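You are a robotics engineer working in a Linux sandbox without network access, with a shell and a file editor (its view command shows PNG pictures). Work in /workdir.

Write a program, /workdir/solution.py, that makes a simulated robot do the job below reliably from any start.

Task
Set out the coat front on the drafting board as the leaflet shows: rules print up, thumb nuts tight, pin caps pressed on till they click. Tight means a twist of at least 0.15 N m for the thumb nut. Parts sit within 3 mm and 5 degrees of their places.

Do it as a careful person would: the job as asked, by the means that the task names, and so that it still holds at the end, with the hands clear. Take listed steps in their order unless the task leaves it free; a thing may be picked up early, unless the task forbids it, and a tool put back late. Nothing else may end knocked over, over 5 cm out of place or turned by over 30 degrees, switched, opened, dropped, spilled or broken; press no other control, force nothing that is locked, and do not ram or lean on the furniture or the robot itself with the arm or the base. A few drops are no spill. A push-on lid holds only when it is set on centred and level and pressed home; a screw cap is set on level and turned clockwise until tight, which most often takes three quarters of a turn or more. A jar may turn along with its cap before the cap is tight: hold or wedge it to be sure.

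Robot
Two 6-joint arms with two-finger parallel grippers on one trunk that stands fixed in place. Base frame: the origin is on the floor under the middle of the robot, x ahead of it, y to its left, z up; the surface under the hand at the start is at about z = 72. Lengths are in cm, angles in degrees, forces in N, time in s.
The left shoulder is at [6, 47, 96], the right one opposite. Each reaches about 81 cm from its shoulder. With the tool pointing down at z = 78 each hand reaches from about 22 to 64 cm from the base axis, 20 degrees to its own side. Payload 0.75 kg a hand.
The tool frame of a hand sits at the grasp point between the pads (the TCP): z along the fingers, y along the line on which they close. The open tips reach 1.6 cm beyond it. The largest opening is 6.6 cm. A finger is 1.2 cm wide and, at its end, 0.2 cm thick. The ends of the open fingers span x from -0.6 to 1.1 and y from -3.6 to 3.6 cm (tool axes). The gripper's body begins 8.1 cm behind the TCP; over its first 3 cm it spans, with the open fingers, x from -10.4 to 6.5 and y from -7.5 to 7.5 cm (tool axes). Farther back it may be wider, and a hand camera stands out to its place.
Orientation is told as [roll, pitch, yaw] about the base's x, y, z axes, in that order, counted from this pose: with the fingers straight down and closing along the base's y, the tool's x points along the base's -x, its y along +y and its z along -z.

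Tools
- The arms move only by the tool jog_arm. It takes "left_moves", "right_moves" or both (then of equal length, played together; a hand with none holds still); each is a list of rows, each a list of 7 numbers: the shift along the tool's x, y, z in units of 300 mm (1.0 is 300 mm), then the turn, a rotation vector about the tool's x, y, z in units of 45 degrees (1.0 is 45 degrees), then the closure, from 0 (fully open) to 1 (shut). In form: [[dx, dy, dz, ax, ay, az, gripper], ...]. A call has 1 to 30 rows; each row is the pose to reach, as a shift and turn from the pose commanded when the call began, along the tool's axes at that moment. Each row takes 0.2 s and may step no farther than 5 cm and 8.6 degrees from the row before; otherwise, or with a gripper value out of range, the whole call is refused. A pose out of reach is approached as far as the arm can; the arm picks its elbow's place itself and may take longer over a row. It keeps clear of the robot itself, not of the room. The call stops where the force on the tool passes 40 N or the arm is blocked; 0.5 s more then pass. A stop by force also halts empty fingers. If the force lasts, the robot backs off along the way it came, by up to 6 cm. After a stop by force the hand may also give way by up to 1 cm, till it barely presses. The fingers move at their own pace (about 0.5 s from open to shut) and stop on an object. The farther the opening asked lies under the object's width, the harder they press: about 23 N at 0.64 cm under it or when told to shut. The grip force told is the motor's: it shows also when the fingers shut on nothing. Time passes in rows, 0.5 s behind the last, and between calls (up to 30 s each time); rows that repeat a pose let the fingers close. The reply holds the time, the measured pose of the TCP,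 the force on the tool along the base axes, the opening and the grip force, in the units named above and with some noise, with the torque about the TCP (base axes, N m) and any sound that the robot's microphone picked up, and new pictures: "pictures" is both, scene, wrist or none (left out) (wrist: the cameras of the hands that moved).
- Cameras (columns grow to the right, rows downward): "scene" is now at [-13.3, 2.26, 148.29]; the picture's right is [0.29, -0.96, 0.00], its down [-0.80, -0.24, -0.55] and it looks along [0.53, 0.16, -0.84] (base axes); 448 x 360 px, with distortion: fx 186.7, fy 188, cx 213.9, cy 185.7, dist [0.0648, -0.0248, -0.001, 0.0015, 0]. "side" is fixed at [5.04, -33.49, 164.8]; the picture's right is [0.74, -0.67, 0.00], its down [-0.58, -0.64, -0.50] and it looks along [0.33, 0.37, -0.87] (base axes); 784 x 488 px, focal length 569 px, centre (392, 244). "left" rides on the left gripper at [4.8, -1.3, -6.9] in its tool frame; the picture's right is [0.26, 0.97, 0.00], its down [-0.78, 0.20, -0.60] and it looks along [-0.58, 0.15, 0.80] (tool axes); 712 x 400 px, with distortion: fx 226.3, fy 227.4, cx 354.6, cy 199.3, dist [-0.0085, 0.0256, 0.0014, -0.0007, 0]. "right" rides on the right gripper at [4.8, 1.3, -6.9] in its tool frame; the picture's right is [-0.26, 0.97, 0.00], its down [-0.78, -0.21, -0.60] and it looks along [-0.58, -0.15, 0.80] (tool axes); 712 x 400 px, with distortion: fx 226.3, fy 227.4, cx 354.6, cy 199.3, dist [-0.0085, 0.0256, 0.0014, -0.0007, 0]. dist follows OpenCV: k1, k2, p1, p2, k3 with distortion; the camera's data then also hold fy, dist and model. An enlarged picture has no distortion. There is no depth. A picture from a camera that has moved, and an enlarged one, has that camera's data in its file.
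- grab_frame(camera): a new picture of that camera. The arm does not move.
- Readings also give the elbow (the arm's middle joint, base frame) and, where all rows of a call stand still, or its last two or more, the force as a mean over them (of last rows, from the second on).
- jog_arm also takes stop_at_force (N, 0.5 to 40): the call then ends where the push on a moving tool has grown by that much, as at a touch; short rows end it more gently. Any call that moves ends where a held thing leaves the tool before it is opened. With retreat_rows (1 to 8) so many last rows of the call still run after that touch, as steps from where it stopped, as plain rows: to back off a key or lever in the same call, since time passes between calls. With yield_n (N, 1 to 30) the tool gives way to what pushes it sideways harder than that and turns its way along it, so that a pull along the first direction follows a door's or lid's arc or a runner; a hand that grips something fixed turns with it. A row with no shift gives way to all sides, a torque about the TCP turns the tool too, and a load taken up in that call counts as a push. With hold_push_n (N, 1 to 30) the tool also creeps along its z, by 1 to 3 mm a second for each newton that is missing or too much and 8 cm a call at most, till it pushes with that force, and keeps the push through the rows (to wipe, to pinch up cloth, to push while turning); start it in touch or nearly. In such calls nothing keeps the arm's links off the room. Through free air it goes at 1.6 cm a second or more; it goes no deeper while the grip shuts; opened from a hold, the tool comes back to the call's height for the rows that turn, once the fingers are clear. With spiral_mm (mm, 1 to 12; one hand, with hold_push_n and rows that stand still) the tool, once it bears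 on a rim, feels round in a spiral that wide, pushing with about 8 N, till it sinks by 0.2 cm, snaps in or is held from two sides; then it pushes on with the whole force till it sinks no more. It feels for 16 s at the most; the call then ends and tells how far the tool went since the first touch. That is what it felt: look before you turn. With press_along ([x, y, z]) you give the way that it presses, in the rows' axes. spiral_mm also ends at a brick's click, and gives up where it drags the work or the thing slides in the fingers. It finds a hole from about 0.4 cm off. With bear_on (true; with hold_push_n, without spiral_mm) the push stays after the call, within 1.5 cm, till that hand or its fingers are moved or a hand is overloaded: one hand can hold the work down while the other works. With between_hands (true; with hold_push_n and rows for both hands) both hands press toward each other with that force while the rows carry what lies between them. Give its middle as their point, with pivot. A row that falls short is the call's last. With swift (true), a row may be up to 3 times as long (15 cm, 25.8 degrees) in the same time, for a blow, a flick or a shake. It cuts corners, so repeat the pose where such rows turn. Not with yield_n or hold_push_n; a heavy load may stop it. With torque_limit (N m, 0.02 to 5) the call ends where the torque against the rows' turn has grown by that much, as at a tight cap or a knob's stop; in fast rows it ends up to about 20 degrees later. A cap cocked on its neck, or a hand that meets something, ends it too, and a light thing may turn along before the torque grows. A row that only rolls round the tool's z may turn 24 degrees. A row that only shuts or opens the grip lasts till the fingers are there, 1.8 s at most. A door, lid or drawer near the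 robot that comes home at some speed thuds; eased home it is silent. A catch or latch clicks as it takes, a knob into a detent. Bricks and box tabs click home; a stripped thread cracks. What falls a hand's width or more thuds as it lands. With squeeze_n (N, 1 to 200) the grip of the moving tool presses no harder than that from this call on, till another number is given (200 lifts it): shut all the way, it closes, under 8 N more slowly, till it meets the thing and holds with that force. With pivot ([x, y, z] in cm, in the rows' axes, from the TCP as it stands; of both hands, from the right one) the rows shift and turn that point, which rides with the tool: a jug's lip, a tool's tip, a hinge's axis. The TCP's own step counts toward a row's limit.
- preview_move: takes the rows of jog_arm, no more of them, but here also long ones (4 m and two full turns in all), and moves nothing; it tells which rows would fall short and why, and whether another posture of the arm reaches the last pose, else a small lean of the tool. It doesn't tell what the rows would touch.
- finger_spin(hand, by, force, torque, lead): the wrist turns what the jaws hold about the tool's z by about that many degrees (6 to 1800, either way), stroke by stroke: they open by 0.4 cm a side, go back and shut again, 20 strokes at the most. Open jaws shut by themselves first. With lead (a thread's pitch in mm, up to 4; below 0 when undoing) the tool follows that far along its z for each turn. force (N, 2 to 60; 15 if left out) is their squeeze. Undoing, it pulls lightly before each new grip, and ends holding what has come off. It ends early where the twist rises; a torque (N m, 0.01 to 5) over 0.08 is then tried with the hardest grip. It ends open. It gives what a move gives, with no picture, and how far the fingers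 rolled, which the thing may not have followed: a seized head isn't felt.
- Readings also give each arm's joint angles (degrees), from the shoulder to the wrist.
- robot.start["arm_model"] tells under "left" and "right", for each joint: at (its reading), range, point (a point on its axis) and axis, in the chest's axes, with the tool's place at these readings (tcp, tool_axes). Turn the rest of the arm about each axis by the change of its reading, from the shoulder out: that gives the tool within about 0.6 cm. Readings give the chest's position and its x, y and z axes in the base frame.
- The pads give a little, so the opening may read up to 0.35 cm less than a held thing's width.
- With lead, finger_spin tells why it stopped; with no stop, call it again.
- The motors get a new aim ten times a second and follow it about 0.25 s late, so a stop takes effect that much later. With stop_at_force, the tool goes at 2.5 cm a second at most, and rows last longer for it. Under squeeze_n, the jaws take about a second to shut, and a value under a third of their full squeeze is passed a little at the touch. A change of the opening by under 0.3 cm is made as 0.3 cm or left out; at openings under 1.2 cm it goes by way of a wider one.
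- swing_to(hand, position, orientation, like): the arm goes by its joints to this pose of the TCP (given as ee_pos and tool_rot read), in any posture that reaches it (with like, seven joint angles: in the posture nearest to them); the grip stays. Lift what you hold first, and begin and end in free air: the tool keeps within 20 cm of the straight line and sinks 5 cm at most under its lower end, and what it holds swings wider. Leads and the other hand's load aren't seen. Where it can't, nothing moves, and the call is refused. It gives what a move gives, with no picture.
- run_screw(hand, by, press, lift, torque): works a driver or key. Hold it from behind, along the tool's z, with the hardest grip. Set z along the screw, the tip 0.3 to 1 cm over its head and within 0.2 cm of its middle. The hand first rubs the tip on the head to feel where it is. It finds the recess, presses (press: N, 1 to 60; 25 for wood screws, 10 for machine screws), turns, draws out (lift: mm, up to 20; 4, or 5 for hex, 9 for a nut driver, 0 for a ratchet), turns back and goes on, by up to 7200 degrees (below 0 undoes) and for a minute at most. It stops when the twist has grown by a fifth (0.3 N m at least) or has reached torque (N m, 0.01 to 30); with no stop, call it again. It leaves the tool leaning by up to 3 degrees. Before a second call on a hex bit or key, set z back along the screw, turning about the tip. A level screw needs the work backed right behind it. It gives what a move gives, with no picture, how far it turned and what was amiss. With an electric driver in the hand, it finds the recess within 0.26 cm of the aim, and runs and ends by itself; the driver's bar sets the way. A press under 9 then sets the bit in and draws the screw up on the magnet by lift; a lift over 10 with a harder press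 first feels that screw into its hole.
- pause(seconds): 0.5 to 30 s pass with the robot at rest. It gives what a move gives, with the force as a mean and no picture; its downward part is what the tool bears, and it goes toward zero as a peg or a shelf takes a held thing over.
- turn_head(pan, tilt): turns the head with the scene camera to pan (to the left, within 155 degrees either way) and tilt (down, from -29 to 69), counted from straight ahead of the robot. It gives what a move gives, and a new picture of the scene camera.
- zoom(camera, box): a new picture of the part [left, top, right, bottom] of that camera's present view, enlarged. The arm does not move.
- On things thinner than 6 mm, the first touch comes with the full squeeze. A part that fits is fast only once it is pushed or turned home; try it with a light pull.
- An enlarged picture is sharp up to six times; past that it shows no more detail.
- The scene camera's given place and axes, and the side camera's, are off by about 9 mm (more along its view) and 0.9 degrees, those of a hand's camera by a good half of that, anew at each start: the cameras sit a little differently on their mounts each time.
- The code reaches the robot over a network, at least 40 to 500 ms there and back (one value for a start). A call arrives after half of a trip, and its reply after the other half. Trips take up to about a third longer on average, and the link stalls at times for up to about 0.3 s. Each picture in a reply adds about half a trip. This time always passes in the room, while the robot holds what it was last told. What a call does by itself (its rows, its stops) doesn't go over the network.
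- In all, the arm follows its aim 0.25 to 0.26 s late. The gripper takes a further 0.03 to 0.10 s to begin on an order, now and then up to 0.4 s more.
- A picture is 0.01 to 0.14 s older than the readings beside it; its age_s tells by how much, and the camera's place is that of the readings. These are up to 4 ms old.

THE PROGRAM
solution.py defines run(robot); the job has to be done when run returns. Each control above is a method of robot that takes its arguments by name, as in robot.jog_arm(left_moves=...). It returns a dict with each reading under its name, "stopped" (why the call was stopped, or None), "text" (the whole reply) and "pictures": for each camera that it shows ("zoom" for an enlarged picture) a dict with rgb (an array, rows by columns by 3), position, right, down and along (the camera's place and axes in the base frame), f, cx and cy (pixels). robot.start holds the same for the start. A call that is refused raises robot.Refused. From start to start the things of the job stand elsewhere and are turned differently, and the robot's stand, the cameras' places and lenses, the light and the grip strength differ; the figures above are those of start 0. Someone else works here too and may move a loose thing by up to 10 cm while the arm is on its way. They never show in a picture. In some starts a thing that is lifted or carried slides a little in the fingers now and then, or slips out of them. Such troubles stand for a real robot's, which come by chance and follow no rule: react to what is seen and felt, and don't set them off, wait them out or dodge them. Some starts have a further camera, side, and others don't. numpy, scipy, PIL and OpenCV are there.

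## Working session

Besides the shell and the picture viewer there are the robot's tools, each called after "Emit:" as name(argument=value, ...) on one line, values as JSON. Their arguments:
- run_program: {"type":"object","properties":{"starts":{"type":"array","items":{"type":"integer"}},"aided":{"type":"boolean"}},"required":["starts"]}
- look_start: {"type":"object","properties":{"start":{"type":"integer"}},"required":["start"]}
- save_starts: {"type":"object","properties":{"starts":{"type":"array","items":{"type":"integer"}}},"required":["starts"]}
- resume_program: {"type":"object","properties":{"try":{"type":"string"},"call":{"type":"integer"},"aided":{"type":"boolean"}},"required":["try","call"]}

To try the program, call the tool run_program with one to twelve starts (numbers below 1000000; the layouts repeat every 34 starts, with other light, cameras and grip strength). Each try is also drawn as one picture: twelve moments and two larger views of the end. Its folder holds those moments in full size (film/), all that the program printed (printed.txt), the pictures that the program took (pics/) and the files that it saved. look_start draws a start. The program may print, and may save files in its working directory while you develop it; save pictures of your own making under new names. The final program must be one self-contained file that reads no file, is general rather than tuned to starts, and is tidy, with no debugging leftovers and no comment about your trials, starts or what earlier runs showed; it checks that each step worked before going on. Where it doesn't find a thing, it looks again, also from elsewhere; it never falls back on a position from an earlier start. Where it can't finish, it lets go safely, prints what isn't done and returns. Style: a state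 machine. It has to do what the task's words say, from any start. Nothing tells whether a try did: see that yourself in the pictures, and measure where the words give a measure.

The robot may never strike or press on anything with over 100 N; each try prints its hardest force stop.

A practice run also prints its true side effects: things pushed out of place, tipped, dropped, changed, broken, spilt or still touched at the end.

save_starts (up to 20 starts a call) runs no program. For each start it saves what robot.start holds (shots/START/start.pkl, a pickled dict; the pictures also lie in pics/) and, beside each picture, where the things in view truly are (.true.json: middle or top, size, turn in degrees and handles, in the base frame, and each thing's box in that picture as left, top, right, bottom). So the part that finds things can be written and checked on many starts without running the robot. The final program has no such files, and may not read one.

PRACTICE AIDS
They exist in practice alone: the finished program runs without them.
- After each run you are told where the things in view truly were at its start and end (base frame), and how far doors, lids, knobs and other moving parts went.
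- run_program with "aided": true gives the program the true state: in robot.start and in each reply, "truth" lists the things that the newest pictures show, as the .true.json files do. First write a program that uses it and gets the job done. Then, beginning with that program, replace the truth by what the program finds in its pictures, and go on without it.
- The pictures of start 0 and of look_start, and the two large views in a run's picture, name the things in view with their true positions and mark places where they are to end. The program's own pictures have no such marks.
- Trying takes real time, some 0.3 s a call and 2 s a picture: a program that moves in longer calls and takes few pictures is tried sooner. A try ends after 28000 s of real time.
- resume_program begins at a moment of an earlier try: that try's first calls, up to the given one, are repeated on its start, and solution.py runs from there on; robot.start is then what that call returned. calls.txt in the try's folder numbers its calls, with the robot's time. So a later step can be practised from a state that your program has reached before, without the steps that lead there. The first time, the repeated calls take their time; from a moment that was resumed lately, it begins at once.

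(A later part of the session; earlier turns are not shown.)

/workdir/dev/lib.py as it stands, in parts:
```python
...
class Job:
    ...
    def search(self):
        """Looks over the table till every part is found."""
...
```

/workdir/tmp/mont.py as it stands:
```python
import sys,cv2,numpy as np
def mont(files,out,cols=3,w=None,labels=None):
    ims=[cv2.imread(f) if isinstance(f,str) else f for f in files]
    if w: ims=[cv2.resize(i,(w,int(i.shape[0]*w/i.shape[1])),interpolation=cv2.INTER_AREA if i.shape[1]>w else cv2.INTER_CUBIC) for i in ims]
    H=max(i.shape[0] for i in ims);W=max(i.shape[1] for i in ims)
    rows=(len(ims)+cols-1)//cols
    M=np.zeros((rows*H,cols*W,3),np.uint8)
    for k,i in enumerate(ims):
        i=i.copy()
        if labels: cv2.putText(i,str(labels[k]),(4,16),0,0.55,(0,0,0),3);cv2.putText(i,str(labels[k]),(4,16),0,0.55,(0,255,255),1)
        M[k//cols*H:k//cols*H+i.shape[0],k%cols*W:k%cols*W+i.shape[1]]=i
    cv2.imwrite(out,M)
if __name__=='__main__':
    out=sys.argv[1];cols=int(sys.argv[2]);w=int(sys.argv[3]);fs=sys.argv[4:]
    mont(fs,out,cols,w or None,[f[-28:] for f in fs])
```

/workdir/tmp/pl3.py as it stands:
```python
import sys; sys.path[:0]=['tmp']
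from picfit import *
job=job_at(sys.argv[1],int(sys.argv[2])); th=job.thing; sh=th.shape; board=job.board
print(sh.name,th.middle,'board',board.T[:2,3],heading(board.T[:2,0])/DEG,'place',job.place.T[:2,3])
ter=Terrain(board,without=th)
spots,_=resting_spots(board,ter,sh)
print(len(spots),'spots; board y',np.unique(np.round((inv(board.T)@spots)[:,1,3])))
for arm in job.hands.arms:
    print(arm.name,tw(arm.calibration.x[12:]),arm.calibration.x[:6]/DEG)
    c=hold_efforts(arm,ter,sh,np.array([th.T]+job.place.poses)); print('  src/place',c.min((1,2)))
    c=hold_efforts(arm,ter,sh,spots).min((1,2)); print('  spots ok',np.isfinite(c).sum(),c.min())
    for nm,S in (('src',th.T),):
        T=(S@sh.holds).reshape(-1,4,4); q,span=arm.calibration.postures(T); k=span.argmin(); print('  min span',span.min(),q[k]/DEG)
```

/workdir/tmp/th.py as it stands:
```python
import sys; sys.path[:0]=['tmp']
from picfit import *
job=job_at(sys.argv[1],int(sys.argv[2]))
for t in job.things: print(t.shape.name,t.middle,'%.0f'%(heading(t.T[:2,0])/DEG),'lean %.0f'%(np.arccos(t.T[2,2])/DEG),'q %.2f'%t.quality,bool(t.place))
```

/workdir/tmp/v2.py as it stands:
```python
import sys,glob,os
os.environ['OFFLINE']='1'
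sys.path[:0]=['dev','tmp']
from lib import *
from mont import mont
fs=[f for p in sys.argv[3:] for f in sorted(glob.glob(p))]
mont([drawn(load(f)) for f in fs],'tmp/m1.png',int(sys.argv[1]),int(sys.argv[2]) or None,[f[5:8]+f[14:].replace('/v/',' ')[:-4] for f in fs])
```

```bash
cd /workdir && grep -v "^    [rz] \|   board" runs/042_start52/out.txt | cut -c1-190 | tail -90 | head -42; python3 tmp/pl3.py 042_start52 328; python3 tmp/th.py 042_start52 328; ls runs/042_start52/film | head -20
```

```text
== CHECK call 236 t 424.0
57 long rule refit 0.86 1.00 [-0.16 -1.19  1.79 -0.75 -0.01 -0.12]
CHECK long rule 0.86 [ 0.11 -1.2   0.09 -0.   -1.19  0.8  -0.2  -1.19  2.   -0.44 -1.18  3.5 ]
== checkpoint call 240 t 434.5 PRESS 0 long rule
  press left tilt 10 [ 1.23 -1.36  1.35 -0.18 -0.26  0.12] [-8.8 11.1  2.6]
   push 4 [-0.11 -2.24 -1.02 -0.37  0.04  0.16] [ 1.4 -0.1  3. ] False
   rubbed [-1.55 -3.49 -2.88 -0.11  0.14  0.02] [-10.6  12.3   3.7]
   push 4 [-1.48 -3.63 -3.11 -0.29  0.   -0.03] [-4.2  5.5  5.5] False
   rubbed [-0.75 -5.08 -2.98 -0.72 -0.24 -0.02] [ 3.7 -4.6  3.7]
  TOUCH long rule (13.5, 6.5) -0.01
== CHECK call 254 t 459.1
58 long rule refit 0.84 1.00 [-0.11 -1.24  1.92 -0.75 -0.01 -0.17]
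CHECK long rule 0.84 [ 0.27 -1.24  0.23  0.11 -1.24  0.93 -0.16 -1.23  2.13 -0.49 -1.23  3.62]
== checkpoint call 256 t 462.9 PRESS 0 long rule
  press left tilt 10 [ 1.61 -1.05  2.27 -0.34 -0.33 -0.08] [ 2.  -2.2  2.4]
   push 4 [-0.54  1.15 -3.06  0.19  0.27  0.06] [-6.1  5.9  4.8] False
   rubbed [ 3.29  1.53 -3.07 -0.21 -0.32  0.51] [ 5.8 -6.   4. ]
   push 4 [ 1.69  3.55 -3.28  0.47  0.3   0.52] [-9.2  9.2  5.9] False
   rubbed [ 3.21  2.47 -3.05 -0.04 -0.08  0.64] [-4.4  3.6  6.9]
  TOUCH long rule (13.5, 6.5) 0.00
== CHECK call 265 t 483.8
59 long rule refit 0.82 1.00 [-1.22 -0.23  1.35 -0.44 -0.02 -0.18]
CHECK long rule 0.82 [-0.81 -0.23  0.36 -0.98 -0.23  0.77 -1.27 -0.23  1.48 -1.63 -0.23  2.35]
== checkpoint call 267 t 487.2 PRESS 0 long rule
  press left tilt 10 [-0.5  -1.72  1.05 -0.38 -0.17  0.13] [ 2.5 -1.8  3.1]
   push 4 [-1.49 -1.18 -2.22 -0.18  0.05  0.13] [-7.   8.5  5.3] False
   rubbed [-2.25 -4.43 -2.11 -0.67 -0.18  0.16] [ 12.4 -12.2   4.7]
   push 4 [-2.61 -3.79 -2.18 -0.46  0.03  0.19] [-0.7  0.8  8. ] False
   rubbed [-2.4  -4.3  -2.08 -0.46 -0.11  0.1 ] [ 4.1 -6.1  8. ]
  TOUCH long rule (13.5, 6.5) -0.01
== CHECK call 281 t 511.8
60 long rule refit 0.78 1.00 [-0.78 -1.24  2.06 -0.61 -0.02 -0.15]
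CHECK long rule 0.78 [-0.45 -1.24  0.68 -0.59 -1.24  1.25 -0.82 -1.24  2.23 -1.12 -1.24  3.44]
== checkpoint call 283 t 515.6 PRESS 0 long rule
  press left tilt 10 [ 0.98 -0.32  0.86 -0.24 -0.24 -0.08] [-14.2  14.7   3.1]
   push 4 [ 0.62 -0.08 -1.1   0.01 -0.07 -0.07] [-5.9  5.2  3.5] False
   rubbed [ 2.12  1.34 -2.87  0.11  0.1   0.43] [-2.1  2.3  2.7]
   push 4 [ 2.2   1.32 -3.19  0.03  0.05  0.42] [ 3.3 -3.6  5.4] False
   rubbed [ 3.97  1.19 -3.   -0.14 -0.09  0.71] [ 2.4 -2.   3.9]
  TOUCH long rule (13.5, 6.5) -0.00
== CHECK call 295 t 539.0
61 long rule refit 0.87 0.81 [ 0.03 -0.51  1.57 -0.52 -0.01 -0.07]
chest rule [45.55 -5.91 72.1 ] board [40.78 12.57] -89.37191067119264 place [40.8  10.47]
133 spots; board y [-10.  -3.  -1.   0.   1.   2.  10.  16.]
left [ 5.01  4.52 -0.45  0.25 -0.17 -0.36] [-0.57  0.07  0.06  3.5   1.59  4.03]
  src/place [inf  0.  0.]
  spots ok 126 0.0036925990166313213
  min span 57.38581315904718 [-73.51  70.12  48.57  53.62  60.72  70.  ]
right [-8.05  9.17 -0.73 -0.23  0.16  0.59] [ 0.92  0.1  -0.52 -3.97 -2.31 -2.71]
  src/place [ inf 4.42 4.42]
  spots ok 100 0.02696121520359564
  min span 43.642101443522584 [ 65.62  48.35  99.58 -80.73  46.39 -41.12]
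long rule [47.29 12.13 74.25] -89 lean 0 q 1.00 True
top rule [40.94 -0.92 74.75] 1 lean 0 q 1.00 True
lapel rule [41.67 40.97 73.59] 176 lean 0 q 0.99 False
long rule [34.29 11.99 74.25] -89 lean 0 q 1.00 True
waist rule [51.31 -9.91 73.26] -0 lean 2 q 0.92 False
pocket rule [ 51.35 -20.15  73.26] 1 lean 2 q 0.90 False
thumb nut [ 39.63 -10.59  73.76] 0 lean 0 q 0.97 False
pin cap [ 34.92 -10.01  73.59] 5 lean nan q 0.89 False
pin cap [ 34.94 -14.8   73.63] -1 lean 0 q 0.84 False
button peg [ 28.35 -16.52  74.82] -13 lean 0 q 0.95 False
armhole template [ 51.57 -27.18  73.68] 0 lean 0 q 0.98 False
thumb nut [ 39.66 -16.58  73.78] 0 lean nan q 0.95 False
thumb nut [ 39.68 -22.57  73.8 ] 0 lean 0 q 0.97 False
pin cap [ 34.96 -19.56  73.56] 5 lean 0 q 0.89 False
button peg [ 39.21 -32.34  74.  ] 9 lean nan q 0.93 False
thumb nut [ 39.69 -28.55  73.81] 0 lean 0 q 0.93 False
pin cap [ 34.96 -24.27  73.49] -0 lean 0 q 0.93 False
pin cap [ 34.99 -29.11  73.52] 0 lean 0 q 0.89 False
chest rule [45.55 -5.91 72.1 ] 3 lean 0 q 1.00 False
00_0s.png
01_30s.png
02_60s.png
03_95s.png
04_129s.png
05_165s.png
06_212s.png
07_264s.png
08_325s.png
09_429s.png
10_530s.png
11_629s.png/workdir/tmp/th.py:4: RuntimeWarning: invalid value encountered in arccos
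  for t in job.things: print(t.shape.name,t.middle,'%.0f'%(heading(t.T[:2,0])/DEG),'lean %.0f'%(np.arccos(t.T[2,2])/DEG),'q %.2f'%t.quality,bool(t.place))
```

View /workdir/tmp/m1.png

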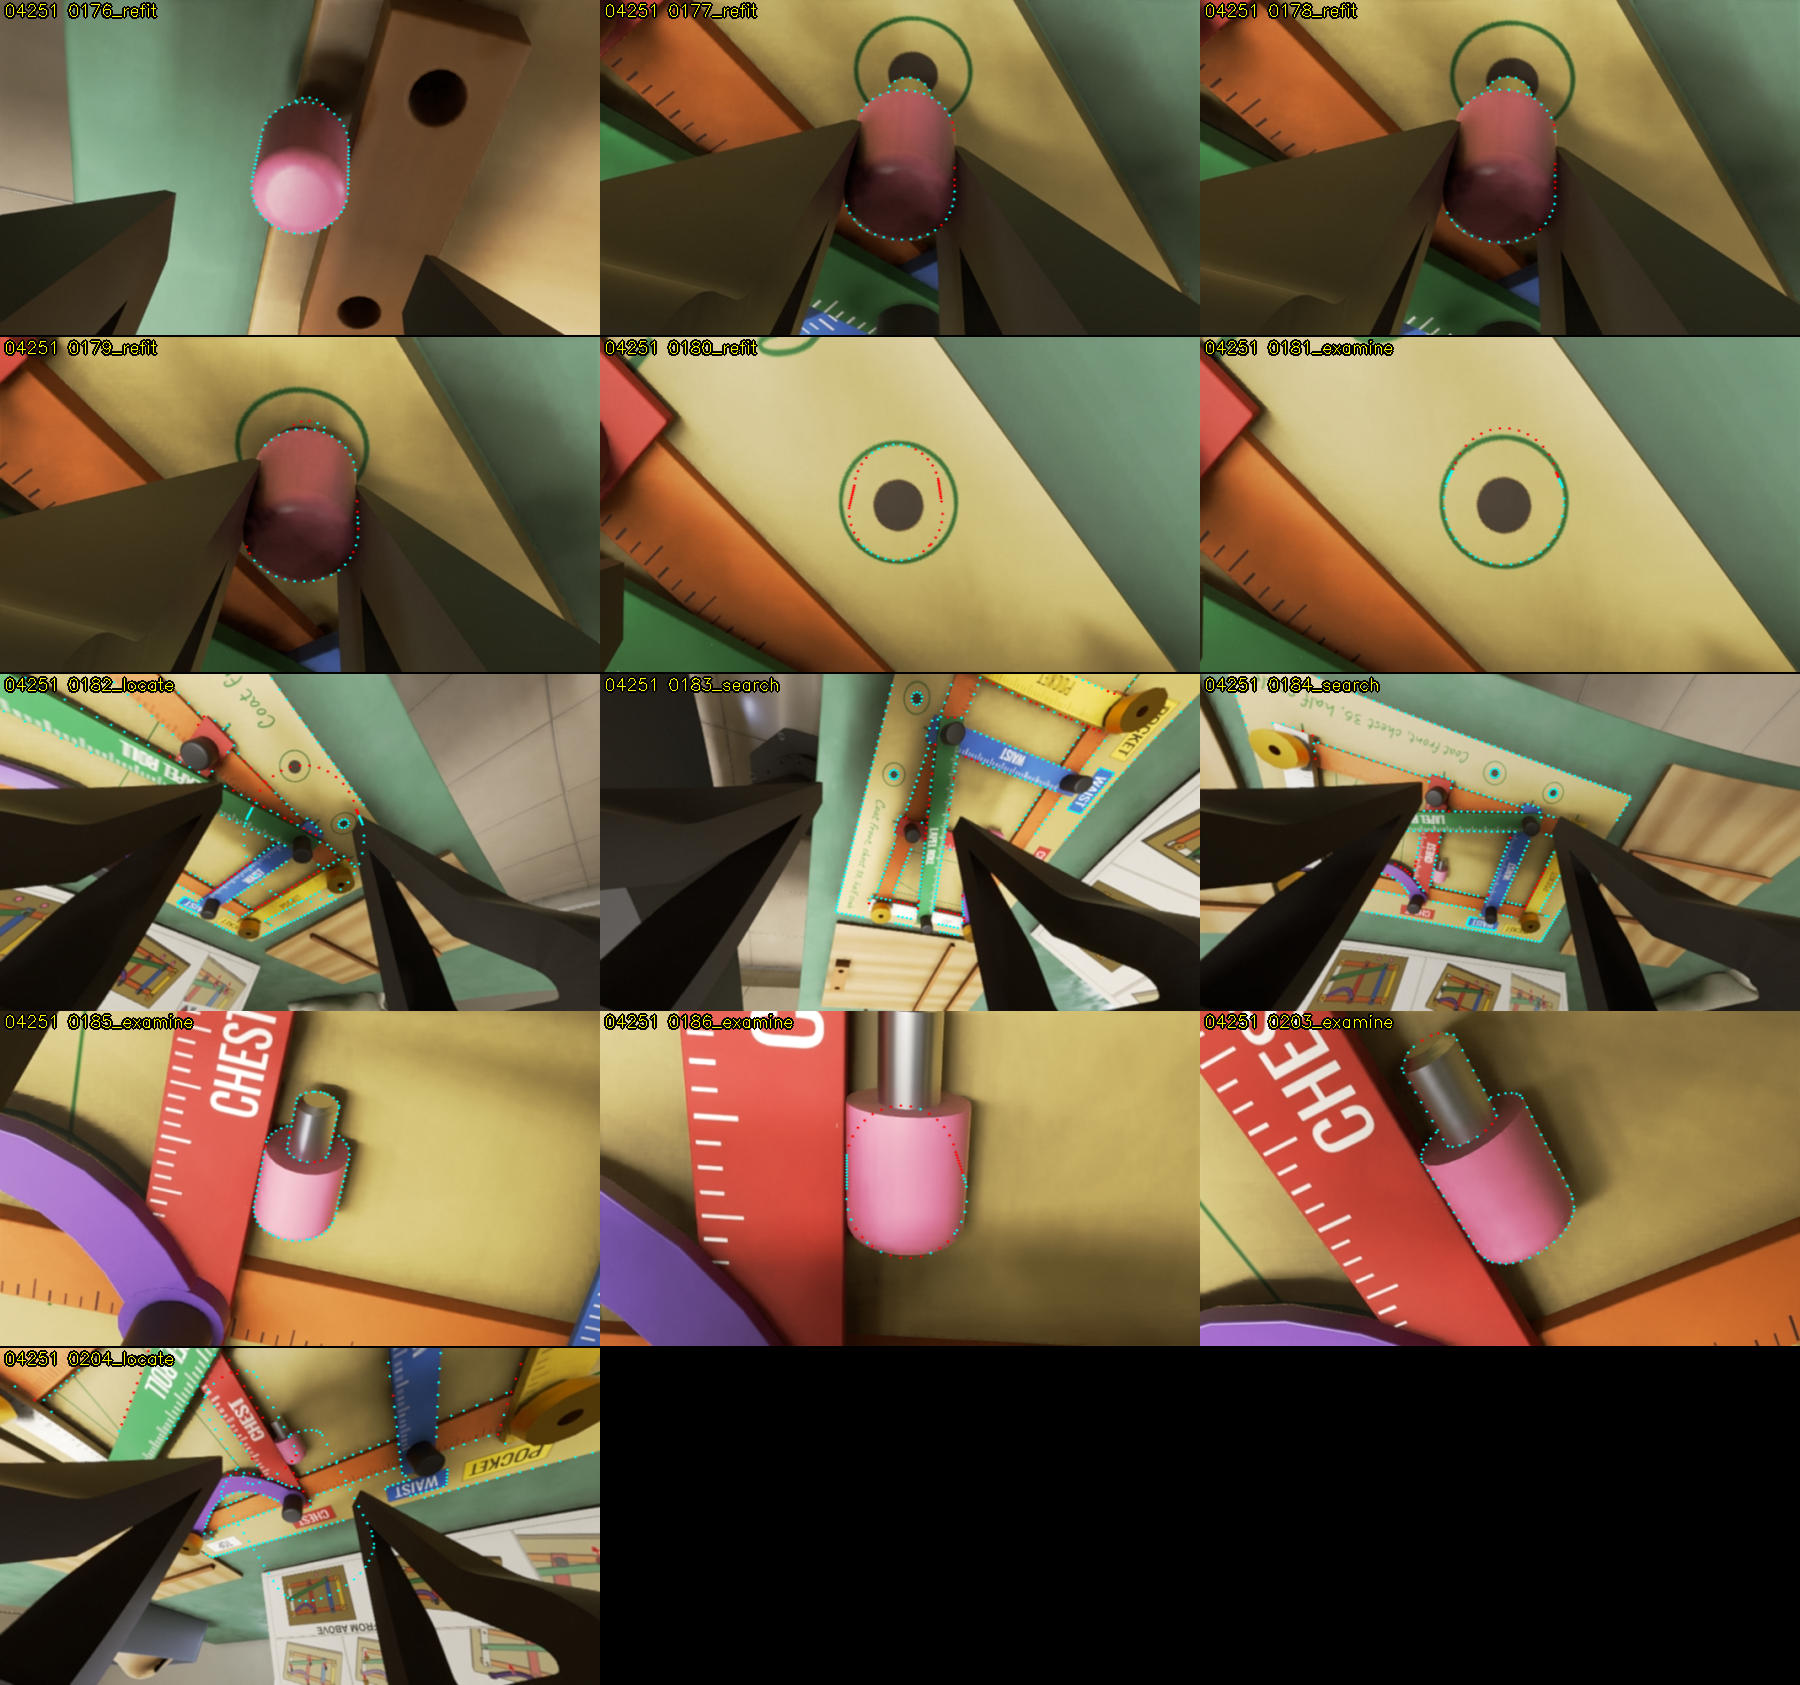

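```bash
cd /workdir && ls runs/042_start52/ runs/042_start52/film; python3 tmp/v2.py 2 900 "runs/042_start52/v/006[679]*" "runs/042_start52/v/0057*"; cp tmp/m1.png tmp/m2.png;  python3 tmp/v2.py 3 600 "runs/042_start51/v/017[6-9]*" "runs/042_start51/v/018[0-6]*" "runs/042_start51/v/020[34]*"
```

```text
runs/042_start52/:
calls.txt
ck
film
film.png
moves.pkl
out.txt
pics
printed.txt
solution.py
text.txt
v

runs/042_start52/film:
00_0s.png
01_30s.png
02_60s.png
03_95s.png
04_129s.png
05_165s.png
06_212s.png
07_264s.png
08_325s.png
09_429s.png
10_530s.png
11_629s.png
```

View /workdir/tmp/m2.png

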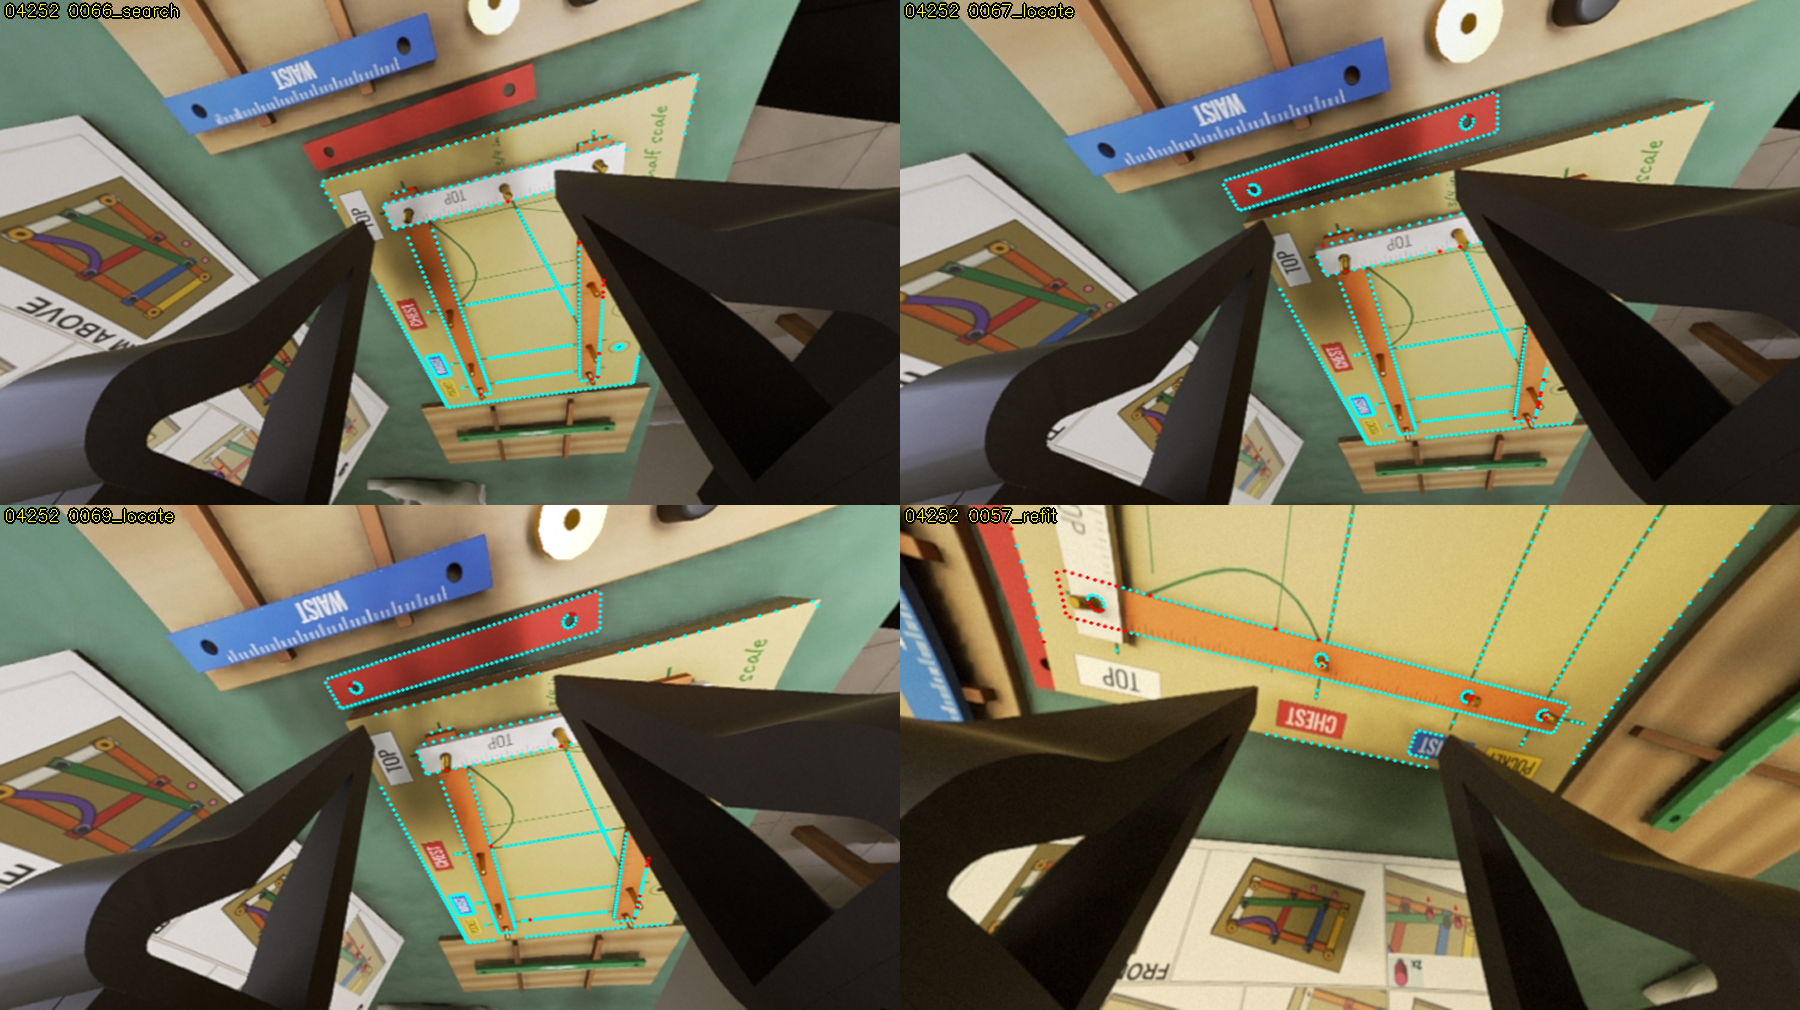

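```bash
cd /workdir && cat > tmp/prstat.py <<'E'
import re,glob,numpy as np
for f in sorted(glob.glob('runs/042_*/out.txt')):
    cur=[];out=[]
    for l in open(f):
        if l.startswith('  press'): cur=[l]
        elif l.startswith(('   push','   rubbed')): cur.append(l)
        elif l.startswith('  TOUCH'):
            z=[float(re.search(r'\[([^\]]*)\]',x)[1].split()[2]) for x in cur]
            fin=float(l.split()[-1])*10
            h=[fin+a-z[-1] for a in z]
            out.append(l.split()[1][:4]+':'+'/'.join('%.1f'%a for a in h))
    print(f[9:16],'  '.join(out))
E
python3 tmp/prstat.py; echo; grep -h "INSERT button peg" runs/04[0-2]*/out.txt runs/03[5-9]*/out.txt | awk '{print $4,$5,$9,$11}' | tr '\n' ';'
```

```text
start40 top:2.1/0.3/0.2/0.1/0.2  pock:0.2/0.2/0.0/0.0/0.0  pock:0.6/0.4/0.5/0.4/0.0  lape:1.9/1.6/1.4/1.4/1.0  armh:2.8/0.2/-1.2/-1.2/-2.9  armh:1.7/0.9/-0.4/-0.4/-0.9  armh:4.0/0.0/-1.6/-1.6/-3.7  armh:3.8/0.2/-1.6/-1.7/-1.9  armh:3.8/-1.4/-2.9/-2.8/-3.4  armh:3.0/1.8/1.9/1.8/1.9  armh:2.2/2.1/2.0/2.0/1.9  armh:1.9/1.2/0.3/0.3/0.1  armh:4.3/2.3/0.4/0.4/0.3  armh:3.7/2.2/1.7/1.5/0.4  armh:2.0/1.8/0.5/0.4/0.1  armh:1.2/0.5/-1.4/-1.5/-2.9  armh:3.4/1.7/0.8/0.8/0.6  armh:3.2/1.5/0.1/0.0/-0.6  armh:3.2/2.4/1.9/1.8/1.7  armh:3.3/0.8/0.2/0.1/-0.6  armh:4.0/1.3/0.3/0.3/-0.3  armh:2.3/0.7/-0.2/-0.3/-0.8  armh:2.4/-0.5/-1.9/-2.3/-3.9  armh:3.6/3.4/1.9/1.5/1.6
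start41 top:0.1/0.1/0.3/0.3/0.3  pock:-0.2/-0.2/-0.4/-0.3/-0.3  pock:-0.4/-0.4/-0.1/-0.2/-0.2  armh:2.2/0.4/0.3/0.2/0.4
start49 top:0.6/0.1/0.1/-0.1/0.0  pock:0.4/0.3/0.2/0.2/0.3  pock:0.2/0.1/0.0/-0.1/0.1  armh:0.1/-0.1/-1.1/-1.5/-1.6
start50 top:1.1/0.2/0.3/0.2/0.3  pock:0.1/0.1/0.1/-0.0/-0.1  pock:0.2/0.1/-0.1/-0.1/-0.1  armh:0.9/0.9/0.7/0.7/0.8
start51 top:0.0/-0.1/-0.1/-0.2/-0.5  pock:2.2/1.9/0.0/-0.1/-0.2  pock:-0.2/-0.5/-0.6/-0.7/-0.7  armh:0.4/0.2/0.2/0.1/0.2
start52 long:3.5/-0.2/-0.2/-0.3/-0.5  top:-0.3/-0.4/-0.3/-0.4/-0.5  long:4.2/1.9/0.0/-0.2/-0.1  long:5.3/-0.0/-0.0/-0.2/0.0  long:3.0/-0.2/-0.1/-0.2/-0.1  long:3.9/1.9/0.1/-0.2/0.0  long:1.9/0.0/-0.1/-0.1/-0.2  long:2.5/-0.2/-0.0/-0.2/-0.3
start56 long:1.6/0.0/0.1/0.2/0.0  top:-0.2/-0.3/-0.1/-0.1/0.0  pock:-0.4/-0.4/-0.5/-0.5/-0.5  pock:-0.1/-0.2/0.3/0.3/0.1  armh:-0.3/-1.1/-1.0/-1.0/-1.1
start57 long:11.5/7.1/0.2  long:6.4/6.4/-0.2/-0.3/-0.1  long:2.7/-0.4/-0.4/-0.4/-0.4  top:3.1/-0.8/-0.5/-0.7/-0.7  pock:-0.4/-0.4/-0.5/-0.4/-0.4  pock:0.0/-0.2/-0.2/-0.2/-0.2  armh:1.8/1.6/0.7/0.5/-1.2  armh:2.9/0.7/-2.4/-5.1/-8.8
start68 top:0.5/-0.4/-0.4/-0.3/-0.4  pock:0.7/0.6/0.5/0.4/0.4  pock:0.6/0.5/0.5/0.4/0.2  armh:-0.2/-0.2/-0.5/-0.5/-0.8
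start72 top:0.4/-0.6/-0.6/-0.6/-0.6  pock:2.2/2.1/0.1/0.1/0.1  pock:-0.2/-0.2/-0.1/-0.3/-0.5  armh:0.1/-0.2/-0.3/-0.3/-0.3
start76 top:-0.4/-0.6/-0.7/-0.6/-0.9  pock:2.3/2.3/2.1/2.2/2.2  pock:1.8/1.8/1.5/1.5/-0.3  pock:-0.4/-0.5/-0.3/-0.3/-0.3  armh:1.7/-0.1/0.0/-0.2/-0.5
start81 long:11.6/11.9/6.3/4.7/-0.1  top:1.0/-0.2/0.1/0.1/0.1  pock:-0.3/-0.3/0.0/-0.1/-0.1  pock:0.4/0.4/0.6/0.7/0.4  armh:0.6/0.5/0.7/0.6/0.8

0 True 0.07 -0.01;0 True 0.03 -0.06;0 True 0.08 -0.08;0 True 0.05 -0.03;0 True 0.02 -0.24;0 True 0.03 -0.20;0 True 0.16 -0.15;0 True 0.06 -0.10;0 True 0.12 0.69;0 True 0.03 0.04;0 True 0.06 -0.05;0 True 0.07 0.98;1 True 0.02 -0.11;0 True 0.09 -0.11;0 True 0.04 0.37;0 False 0.04 0.01;1 False 0.10 1.01;2 False 0.10 0.17;0 True 0.01 0.09;0 True 0.16 0.49;0 True 0.08 0.98;1 True 0.18 1.06;2 True 0.08 0.04;0 True 0.03 -0.01;0 True 0.09 0.00;0 True 0.07 0.03;0 False 0.09 0.03;1 False 0.00 0.09;2 True 0.06 1.09;3 True 0.06 1.05;4 False 0.03 0.09;5 True 0.15 1.09;INSERT button  ;0 False 0.04 0.01;1 True 0.04 1.07;2 True 0.29 1.18;3 False 0.03 -0.00;4 False 0.03 0.02;5 True 0.14 1.09;INSERT button  ;0 False 0.06 -0.05;1 True 0.13 1.14;2 False 0.03 0.07;3 False 0.04 -0.04;4 False 0.07 -0.10;5 False 0.07 0.03;INSERT button  ;0 False 0.07 0.04;1 False 0.07 0.03;2 False 0.02 -0.00;3 True 0.05 1.27;4 True 0.04 0.77;5 False 0.05 0.12;INSERT button  ;0 False 0.12 -0.01;1 False 0.04 -0.01;2 False 0.05 -0.04;3 True 0.02 1.03;4 False 0.03 -0.01;5 False 0.04 -0.06;INSERT button  ;0 False 0.01 -0.04;1 False 0.04 -0.05;2 False 0.02 -0.02;3 False 0.09 -0.03;4 True 0.06 1.08;5 False 0.03 0.17;INSERT button  ;0 False 0.01 -0.00;1 False 0.08 0.07;2 True 0.05 0.99;3 True 0.03 1.08;4 False 0.12 1.04;5 False 0.02 0.01;INSERT button  ;0 True 0.11 1.09;1 False 0.08 -0.00;2 False 0.05 -0.06;3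 False 0.08 -0.02;4 False 0.03 0.02;5 False 0.03 -0.01;INSERT button  ;0 False 0.03 1.06;1 False 0.02 -0.02;2 False 0.02 -0.02;3 False 0.00 0.56;4 False 0.10 -0.01;5 False 0.07 1.02;INSERT button  ;0 False 0.05 0.65;1 False 0.12 0.03;2 False 0.09 -0.04;3 False 0.07 -0.03;4 False 0.19 1.13;5 False 0.01 0.01;INSERT button  ;0 False 0.06 -0.02;1 False 0.13 -0.05;2 False 0.06 -0.08;3 False 0.05 -0.04;4 True 0.05 1.65;5 True 0.31 2.41;INSERT button  ;0 False 0.12 0.04;1 False 0.06 -0.04;2 False 0.10 -0.00;3 False 0.06 -0.05;4 False 0.06 -0.05;5 False 0.06 0.06;INSERT button  ;0 False 0.05 -0.05;1 False 0.07 0.12;2 False 0.04 -0.08;3 False 0.09 -0.04;4 False 0.10 1.03;5 False 0.08 -0.04;INSERT button  ;0 False 0.08 -0.03;1 False 0.07 -0.07;2 False 0.04 0.02;3 False 0.10 0.03;4 False 0.05 0.90;5 False 0.12 1.00;INSERT button  ;0 False 0.04 0.66;1 False 0.10 -0.00;2 False 0.03 0.10;3 True 1.80 6.16;INSERT button  ;0 True 0.07 -0.01;0 True 0.07 -0.04;0 True 0.05 -0.01;0 True 0.04 0.13;0 True 0.07 -0.02;0 True 0.14 1.21;1 True 0.13 -0.04;0 True 0.06 1.04;1 True 0.08 -0.09;0 True 0.07 -0.24;0 True 0.14 -0.02;0 True 0.07 -0.12;0 True 0.06 -0.00;0 True 0.09 0.01;0 True 0.14 -0.02;0 True 0.05 -0.03;0 True 0.11 0.20;0 True 0.05 -0.07;
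```

```bash
cd /workdir && for r in runs/03[0-9]* runs/04[0-2]*; do n=$(grep -c "MISHAP.*Slip" $r/out.txt 2>/dev/null); [ "$n" != "0" ] && [ -n "$n" ] && echo "$r $(grep -A1 'MISHAP.*Slip' $r/out.txt | grep SETBACK | awk '{print $4"-"$5}' | tr '\n' ' ') | $(tail -n 1 $r/printed.txt | cut -c1-60)"; done; ls runs | cut -c1-3 | uniq -c | tail -16 | tr '\n' ' '
```

```text
runs/034_start4 SLIDE-long SLIDE-long  | Not done: 2 x button peg
runs/037_start34 PICK-thumb  | Not done: 2 x button peg
runs/037_start42 CARRY-chest  | Not done: 1 x chest rule, 1 x waist rule, 1 x pocket rule, 1
runs/037_start46 CARRY-pocket  | The coat front is set out.
runs/042_start52 CARRY-chest  | Not done: 1 x chest rule, 1 x waist rule, 1 x pocket rule, 1
runs/042_start56 CARRY-thumb  | The coat front is set out.
      1 030       6 031      12 032       2 033       2 034       1 035       1 036      12 037       1 038       1 039       1 040       1 041      12 042       1 043       1 044       1 045 
```

```bash
cd /workdir && for r in runs/032* runs/037* runs/042*; do echo "$(basename $r): $(grep -E '^!! (SETBACK|BOARD)' $r/out.txt | awk '{if($2=="BOARD")print "BOARDMOVED"; else print $4"-"$5">"$NF}' | uniq -c | awk '{printf "%s%s ", $2, ($1>1?"x"$1:"")}' | cut -c1-260)"; done; nproc
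```

```text
032_start0: CHECK-long>LOCATE SET_DOWN-chest>PLAN SET_DOWN-armhole>PLAN SET_DOWN-thumb>PLANx2 TIGHTEN-thumb>RECOVERx2 CHECK-thumb>LOCATE LOCATE-thumb>CHOOSE 
032_start1: SET_DOWN-top>PLAN SET_DOWN-chest>PLAN PICK-chest>LOCATE SET_DOWN-waist>PLAN SET_DOWN-pocket>PLAN INSERT-lapel>CARRY SET_DOWN-lapel>LOCATE PICK-lapel>PLAN SET_DOWN-armhole>PLAN INSERT-thumb>RECOVER SET_DOWN-thumb>PLAN PICK-thumb>LOCATE SET_DOWN-thumb>LOCATE SET
032_start10: LOCATE-long>CHOOSE SET_DOWN-chest>PLAN SET_DOWN-pocket>PLAN PICK-waist>LOCATE SET_DOWN-armhole>PLAN PICK-thumb>LOCATE LOCATE-thumb>CHOOSE SET_DOWN-pin>PLANx2 SET_DOWN-button>PLAN 
032_start11: CARRY-top>RECOVER SET_DOWN-pocket>PLAN SET_DOWN-waist>PLAN SET_DOWN-thumb>PLANx3 CARRY-thumb>RECOVER SET_DOWN-thumb>LOCATE TIGHTEN-thumb>RECOVERx2 SET_DOWN-pin>PLANx3 SET_DOWN-button>PLAN 
032_start14: SET_DOWN-chest>PLAN PICK-chest>LOCATE SET_DOWN-pocket>PLAN SET_DOWN-waist>PLAN SET_DOWN-armhole>PLAN SET_DOWN-thumb>PLANx2 SET_DOWN-pin>PLANx2 
032_start19: SET_DOWN-chest>PLAN PICK-chest>LOCATE SET_DOWN-top>PLAN SET_DOWN-pocket>PLAN SET_DOWN-waist>PLAN PICK-armhole>RECOVERx2 PICK-armhole>LOCATEx2 SET_DOWN-armhole>LOCATE SET_DOWN-thumb>PLAN PICK-thumb>LOCATE LOCATE-thumb>CHOOSE SET_DOWN-thumb>PLAN SET_DOWN-pin>PLA
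032_start2: CARRY-long>RECOVER LOCATE-long>CHOOSE INSERT-long>CARRY SET_DOWN-long>LOCATE INSERT-chest>CARRY SET_DOWN-chest>LOCATEx2 PICK-pocket>LOCATE CARRY-armhole>RECOVER PICK-armhole>LOCATEx2 PICK-thumb>LOCATEx2 SET_DOWN-thumb>LOCATE SET_DOWN-thumb>PLANx2 SET_DOWN-pin>
032_start21: LOCATE-long>CHOOSE SET_DOWN-chest>PLAN PICK-waist>LOCATE SET_DOWN-pocket>PLAN SET_DOWN-armhole>PLAN PICK-thumb>LOCATE LOCATE-thumb>CHOOSE SET_DOWN-thumb>LOCATE SET_DOWN-thumb>PLAN SET_DOWN-pin>PLANx2 SET_DOWN-button>PLAN SET_DOWN-button>LOCATE SET_DOWN-button>
032_start27: SET_DOWN-chest>PLAN SET_DOWN-pocket>PLAN SET_DOWN-waist>PLAN INSERT-lapel>CARRY SET_DOWN-lapel>LOCATE PICK-lapel>PLAN SET_DOWN-armhole>PLAN SET_DOWN-thumb>PLANx2 TIGHTEN-thumb>RECOVERx2 CHECK-thumb>LOCATE LOCATE-thumb>CHOOSE 
032_start3: LOCATE-long>CHOOSE SET_DOWN-chest>PLAN PICK-pocket>LOCATE SET_DOWN-pocket>LOCATE SET_DOWN-waist>PLAN PICK-lapel>LOCATE SET_DOWN-armhole>PLAN SET_DOWN-thumb>PLAN PICK-pin>LOCATE SET_DOWN-pin>PLANx2 LOCATE-button>CHOOSE SET_DOWN-button>LOCATE 
032_start33: CARRY-chest>RECOVERx2 INSERT-chest>CARRY CARRY-chest>RECOVER PICK-chest>LOCATE SET_DOWN-chest>LOCATE SET_DOWN-pocket>PLAN SET_DOWN-waist>PLAN SET_DOWN-armhole>PLAN INSERT-armhole>CARRY SET_DOWN-armhole>LOCATE SET_DOWN-thumb>PLANx2 SET_DOWN-pin>PLANx4 SET_DOWN-
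032_start8: PLAN-chest>LOCATEx4 
037_start34: SET_DOWN-chest>PLAN LOCATE-pocket>CHOOSE PICK-waist>LOCATE SET_DOWN-armhole>PLAN PICK-thumb>RECOVER SET_DOWN-thumb>PLANx2 SET_DOWN-pin>PLANx2 SET_DOWN-button>PLAN INSERT-button>CARRY SET_DOWN-button>LOCATE INSERT-button>CARRY SET_DOWN-button>LOCATE INSERT-butt
037_start38: BOARDMOVED INSERT-long>CARRY SET_DOWN-long>LOCATE SET_DOWN-chest>PLAN LOCATE-pocket>CHOOSE SET_DOWN-waist>PLAN SET_DOWN-armhole>PLAN PICK-thumb>LOCATE LOCATE-thumb>CHOOSE SET_DOWN-thumb>PLANx2 SET_DOWN-pin>PLANx3 INSERT-button>CARRY SET_DOWN-button>LOCATE INSE
037_start39: PICK-chest>LOCATE SET_DOWN-pocket>PLAN SET_DOWN-waist>PLAN SET_DOWN-thumb>PLAN INSERT-pin>CARRY SET_DOWN-pin>LOCATE INSERT-pin>CARRY SET_DOWN-pin>LOCATE SET_DOWN-pin>PLANx2 SET_DOWN-button>PLAN 
037_start42: PICK-chest>LOCATE CARRY-chest>RECOVER PICK-chest>LOCATEx14 
037_start43: SET_DOWN-chest>PLAN PICK-pocket>LOCATE SET_DOWN-armhole>PLAN SET_DOWN-thumb>PLANx2 CARRY-pin>CARRY SET_DOWN-pin>LOCATEx2 SET_DOWN-pin>PLANx2 
037_start46: SET_DOWN-chest>PLAN CARRY-pocket>RECOVER SET_DOWN-armhole>PLAN SET_DOWN-thumb>PLAN PICK-thumb>LOCATE LOCATE-thumb>CHOOSE SET_DOWN-thumb>LOCATE PRESS-pin>CHECKx3 SET_DOWN-pin>PLANx3 
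037_start47: PLAN-long>LOCATEx4 
037_start54: SET_DOWN-chest>PLAN SET_DOWN-waist>PLAN SET_DOWN-pocket>PLAN SET_DOWN-armhole>PLAN PICK-thumb>LOCATE LOCATE-thumb>CHOOSE SET_DOWN-thumb>PLAN INSERT-thumb>CARRY SET_DOWN-thumb>LOCATE SET_DOWN-thumb>PLAN SET_DOWN-pin>PLAN PRESS-pin>CHECK SET_DOWN-pin>PLAN SET_DO
037_start59: SET_DOWN-chest>PLAN INSERT-lapel>CARRY SET_DOWN-lapel>LOCATE SET_DOWN-armhole>PLAN SET_DOWN-thumb>PLANx2 PICK-pin>LOCATE LOCATE-pin>CHOOSE SET_DOWN-pin>LOCATE SET_DOWN-pin>PLANx2 
037_start61: LOCATE-long>CHOOSE SET_DOWN-chest>PLAN SET_DOWN-waist>PLAN SET_DOWN-pocket>PLAN SET_DOWN-armhole>PLAN SET_DOWN-thumb>PLAN PICK-thumb>LOCATE LOCATE-thumb>CHOOSE SET_DOWN-thumb>LOCATE SET_DOWN-pin>PLANx4 PICK-button>PLAN SET_DOWN-button>LOCATE 
037_start63: SET_DOWN-chest>PLAN PICK-waist>LOCATE SET_DOWN-armhole>PLAN SET_DOWN-thumb>PLANx2 SET_DOWN-pin>PLAN PICK-pin>LOCATE LOCATE-pin>CHOOSE SET_DOWN-pin>PLAN SET_DOWN-button>PLAN 
037_start66: LOCATE-long>CHOOSE PICK-chest>LOCATE SET_DOWN-pocket>PLAN BOARDMOVED SET_DOWN-thumb>PLANx2 SET_DOWN-pin>PLANx2 SET_DOWN-button>PLANx2 
042_start40: SET_DOWN-chest>PLAN SET_DOWN-waist>PLAN SET_DOWN-pocket>PLAN SET_DOWN-armhole>PLAN CHECK-armhole>LOCATE PICK-armhole>LOCATEx2 CHECK-armhole>LOCATEx2 CARRY-armhole>CARRY SET_DOWN-armhole>LOCATE SET_DOWN-thumb>PLANx2 SET_DOWN-pin>PLAN INSERT-pin>RECOVERx2 SET_DO
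042_start41: SET_DOWN-chest>PLAN PICK-waist>LOCATE LOCATE-pocket>CHOOSE SET_DOWN-pocket>PLAN SET_DOWN-armhole>PLAN PICK-thumb>LOCATE SET_DOWN-thumb>PLANx2 SET_DOWN-pin>PLANx2 SET_DOWN-button>PLANx2 
042_start49: SET_DOWN-chest>PLAN SET_DOWN-waist>PLAN SET_DOWN-pocket>PLAN SET_DOWN-armhole>PLAN SET_DOWN-thumb>PLANx2 SET_DOWN-pin>PLANx3 SET_DOWN-button>PLANx2 
042_start50: LOCATE-long>CHOOSE SET_DOWN-chest>PLAN SET_DOWN-pocket>PLAN SET_DOWN-armhole>PLAN SET_DOWN-thumb>PLAN LOCATE-pin>CHOOSEx3 SET_DOWN-pin>PLAN 
042_start51: LOCATE-long>CHOOSE SET_DOWN-chest>PLAN PICK-waist>LOCATE SET_DOWN-pocket>PLAN SET_DOWN-armhole>PLAN SET_DOWN-thumb>PLANx2 SET_DOWN-pin>PLAN PRESS-pin>RECOVER SET_DOWN-pin>PLAN CHECK-button>LOCATE LOCATE-button>CHOOSEx3 PLAN-button>LOCATEx3 
042_start52: CARRY-chest>RECOVER PLAN-chest>LOCATEx3 
042_start56: LOCATE-long>CHOOSE SET_DOWN-chest>PLAN PICK-waist>PLAN SET_DOWN-waist>PLAN SET_DOWN-pocket>PLAN PRESS-pocket>RECOVER PICK-armhole>LOCATEx5 SET_DOWN-armhole>LOCATEx2 CARRY-thumb>RECOVER SET_DOWN-thumb>LOCATE SET_DOWN-thumb>PLAN SET_DOWN-pin>PLAN PICK-pin>LOCATE
042_start57: SET_DOWN-chest>PLAN SET_DOWN-waist>PLAN SET_DOWN-pocket>PLAN SET_DOWN-armhole>PLAN SET_DOWN-thumb>PLANx2 SET_DOWN-pin>PLANx3 SET_DOWN-button>PLAN 
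042_start68: SET_DOWN-chest>PLAN PICK-waist>LOCATE SET_DOWN-armhole>PLAN SET_DOWN-thumb>PLANx2 SET_DOWN-pin>PLANx2 CHECK-button>LOCATE LOCATE-button>CHOOSEx6 SET_DOWN-button>PLAN 
042_start72: BOARDMOVED SET_DOWN-chest>PLAN SET_DOWN-waist>PLAN INSERT-lapel>CARRY SET_DOWN-lapel>LOCATE SET_DOWN-armhole>PLAN SET_DOWN-thumb>PLANx2 SET_DOWN-pin>PLANx3 INSERT-pin>RECOVERx15 
042_start76: SET_DOWN-chest>PLAN SET_DOWN-waist>PLAN SET_DOWN-pocket>PLAN SET_DOWN-armhole>PLAN SET_DOWN-thumb>PLANx3 SET_DOWN-pin>PLANx3 CHECK-button>LOCATE LOCATE-button>CHOOSE SET_DOWN-button>LOCATE LOCATE-button>CHOOSE 
042_start81: LOCATE-long>CHOOSE SET_DOWN-chest>PLAN PICK-waist>LOCATE SET_DOWN-pocket>PLAN SET_DOWN-armhole>PLAN SET_DOWN-thumb>PLANx2 SET_DOWN-pin>PLANx2 SET_DOWN-button>PLAN 
2
```

```bash
cd /workdir && for s in 68 76; do echo "--- $s"; grep -B16 -A14 "SETBACK in CHECK button" runs/042_start$s/out.txt | grep -v "   board" | cut -c1-150; done
```

```text
--- 68
== checkpoint call 1400 t 2397.0 INSERT 17 button peg
189 button peg refit 0.92 0.69 [-0.18  0.3  -0.27 -0.1   0.72 -5.74]
    z 1.40 [-0.4   0.38  1.39] off 0.55 [17.2 15.6 -6.3] 
    z 1.10 [-1.84 -0.66 -1.75] off 1.95 [-10.   -8.6   4. ] 
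    z 1.10 [-0.7   0.04 -1.59] off 0.70 [-17.4 -14.2   3.4] 
    z 0.80 [-0.81  0.67 -1.34] off 1.05 [3.8 3.8 2.5] 
    z 0.50 [-0.63  0.7   1.37] off 0.94 [-0.3  0.6  3.9] 
    z 0.20 [-0.43  0.3   3.97] off 0.52 [-10.5  -7.9   5.6] 
    z -0.10 [-0.43  0.93  4.88] off 1.02 [-6.8 -5.1  5. ] 
190 button peg refit 0.92 0.72 [ 0.27 -0.32  0.45 -0.33  0.09 -1.83]
  INSERT button peg 0 True shift 0 off 0.04 height 0.37 of 0.75 [0.37]
== CHECK call 1414 t 2409.7
191 button peg refit 0.12 1.00 [  2.02  -2.04   2.59  -0.46   0.43 -13.22]
CHECK button peg 0.12 [ 2.02 -2.04  2.59]
!! SETBACK in CHECK button peg -> LOCATE
== LOCATE call 1417 t 2416.3
192 button peg examine 0.48 -> 0.19 [52.65  1.77 74.08] lean 90
193 button peg locate 0.19 1.00 [54.63  1.85 74.35] [ 23.23   0.08  15.47  66.92 -70.03 -62.7 ]
194 button peg examine 0.59 -> 0.21 [69.08  9.04 76.18] lean 81
  scan button peg 0.21 1.00 [69.19  9.08 76.12]
195 button peg examine 0.58 -> 0.13 [68.94 10.57 76.39] lean 84
  scan button peg 0.13 1.00 [68.17 10.32 76.63]
196 button peg examine 0.68 -> 0.29 [71.22 12.3  76.18] lean 90
  scan button peg 0.29 1.00 [71.41 12.34 76.22]
197 button peg examine 0.62 -> 0.24 [70.27 11.48 76.41] lean 81
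  scan button peg 0.24 1.00 [70.38 11.27 76.49]
!! SETBACK in LOCATE button peg -> CHOOSE
== checkpoint call 1423 t 2417.7 CHOOSE 17 button peg
== checkpoint call 1423 t 2417.7 SEARCH 17 button peg
--- 76
233 button peg refit 0.93 0.91 [ 0.07  0.02 -0.14 -0.13 -0.15 -0.66]
    z 1.40 [ 0.21  1.25 -0.19] off 1.26 [11.9 18.7 -6.7] 
    z 1.40 [ 0.1  -0.11 -1.34] off 0.15 [12.9 19.1 -6.4] 
    z 1.10 [1.53 1.2  2.79] off 1.94 [-10.1 -15.7   5. ] 
    z 1.10 [0.58 0.62 0.49] off 0.84 [12.2 19.1 -6.4] 
    z 0.80 [0.26 0.28 2.84] off 0.38 [0.3 2.1 3.9] 
    z 0.50 [-0.59  0.38  3.05] off 0.70 [-12.9 -17.4   4.7] 
    z 0.20 [-0.32  0.13  3.09] off 0.34 [2.7 3.7 2.5] 
    z -0.10 [-0.07  0.29  2.47] off 0.30 [-12.2 -16.2   5.7] 
234 button peg refit 0.76 0.88 [-0.24 -0.09  0.06  0.02 -0.16 -1.5 ]
  INSERT button peg 2 True shift 0 off 0.08 height 0.04 of 0.75 [0.04]
== CHECK call 1723 t 3508.7
235 button peg refit 0.09 1.00 [-1.94 -2.08 -1.48 -1.    0.04  1.9 ]
CHECK button peg 0.09 [-1.94 -2.08 -1.48]
!! SETBACK in CHECK button peg -> LOCATE
== LOCATE call 1729 t 3525.6
236 button peg examine 0.24 -> 0.17 [39.45 12.58 75.31] lean 9
237 button peg locate 0.17 1.00 [39.55 12.5  73.49] [-3.29 -0.37  6.85 -2.79 -8.34  9.92]
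!! SETBACK in LOCATE button peg -> CHOOSE
== checkpoint call 1731 t 3528.7 CHOOSE 18 button peg
== checkpoint call 1731 t 3528.7 SEARCH 18 button peg
238 search [39.88 12.54 74.  ] ['button peg']
239 search [39.88 12.54 74.  ] ['button peg']
240 button peg examine 0.76 -> 0.38 [38.38 20.94 76.83] lean 92
  scan button peg 0.38 1.00 [38.43 21.12 76.63]
241 button peg examine 0.73 -> 0.36 [49.26 20.48 77.21] lean 90
  scan button peg 0.36 1.00 [48.99 20.29 77.55]
242 search [35.99 16.06 74.  ] ['button peg']
243 button peg examine 0.77 -> 0.65 [38.89 22.37 74.63] lean 99
```

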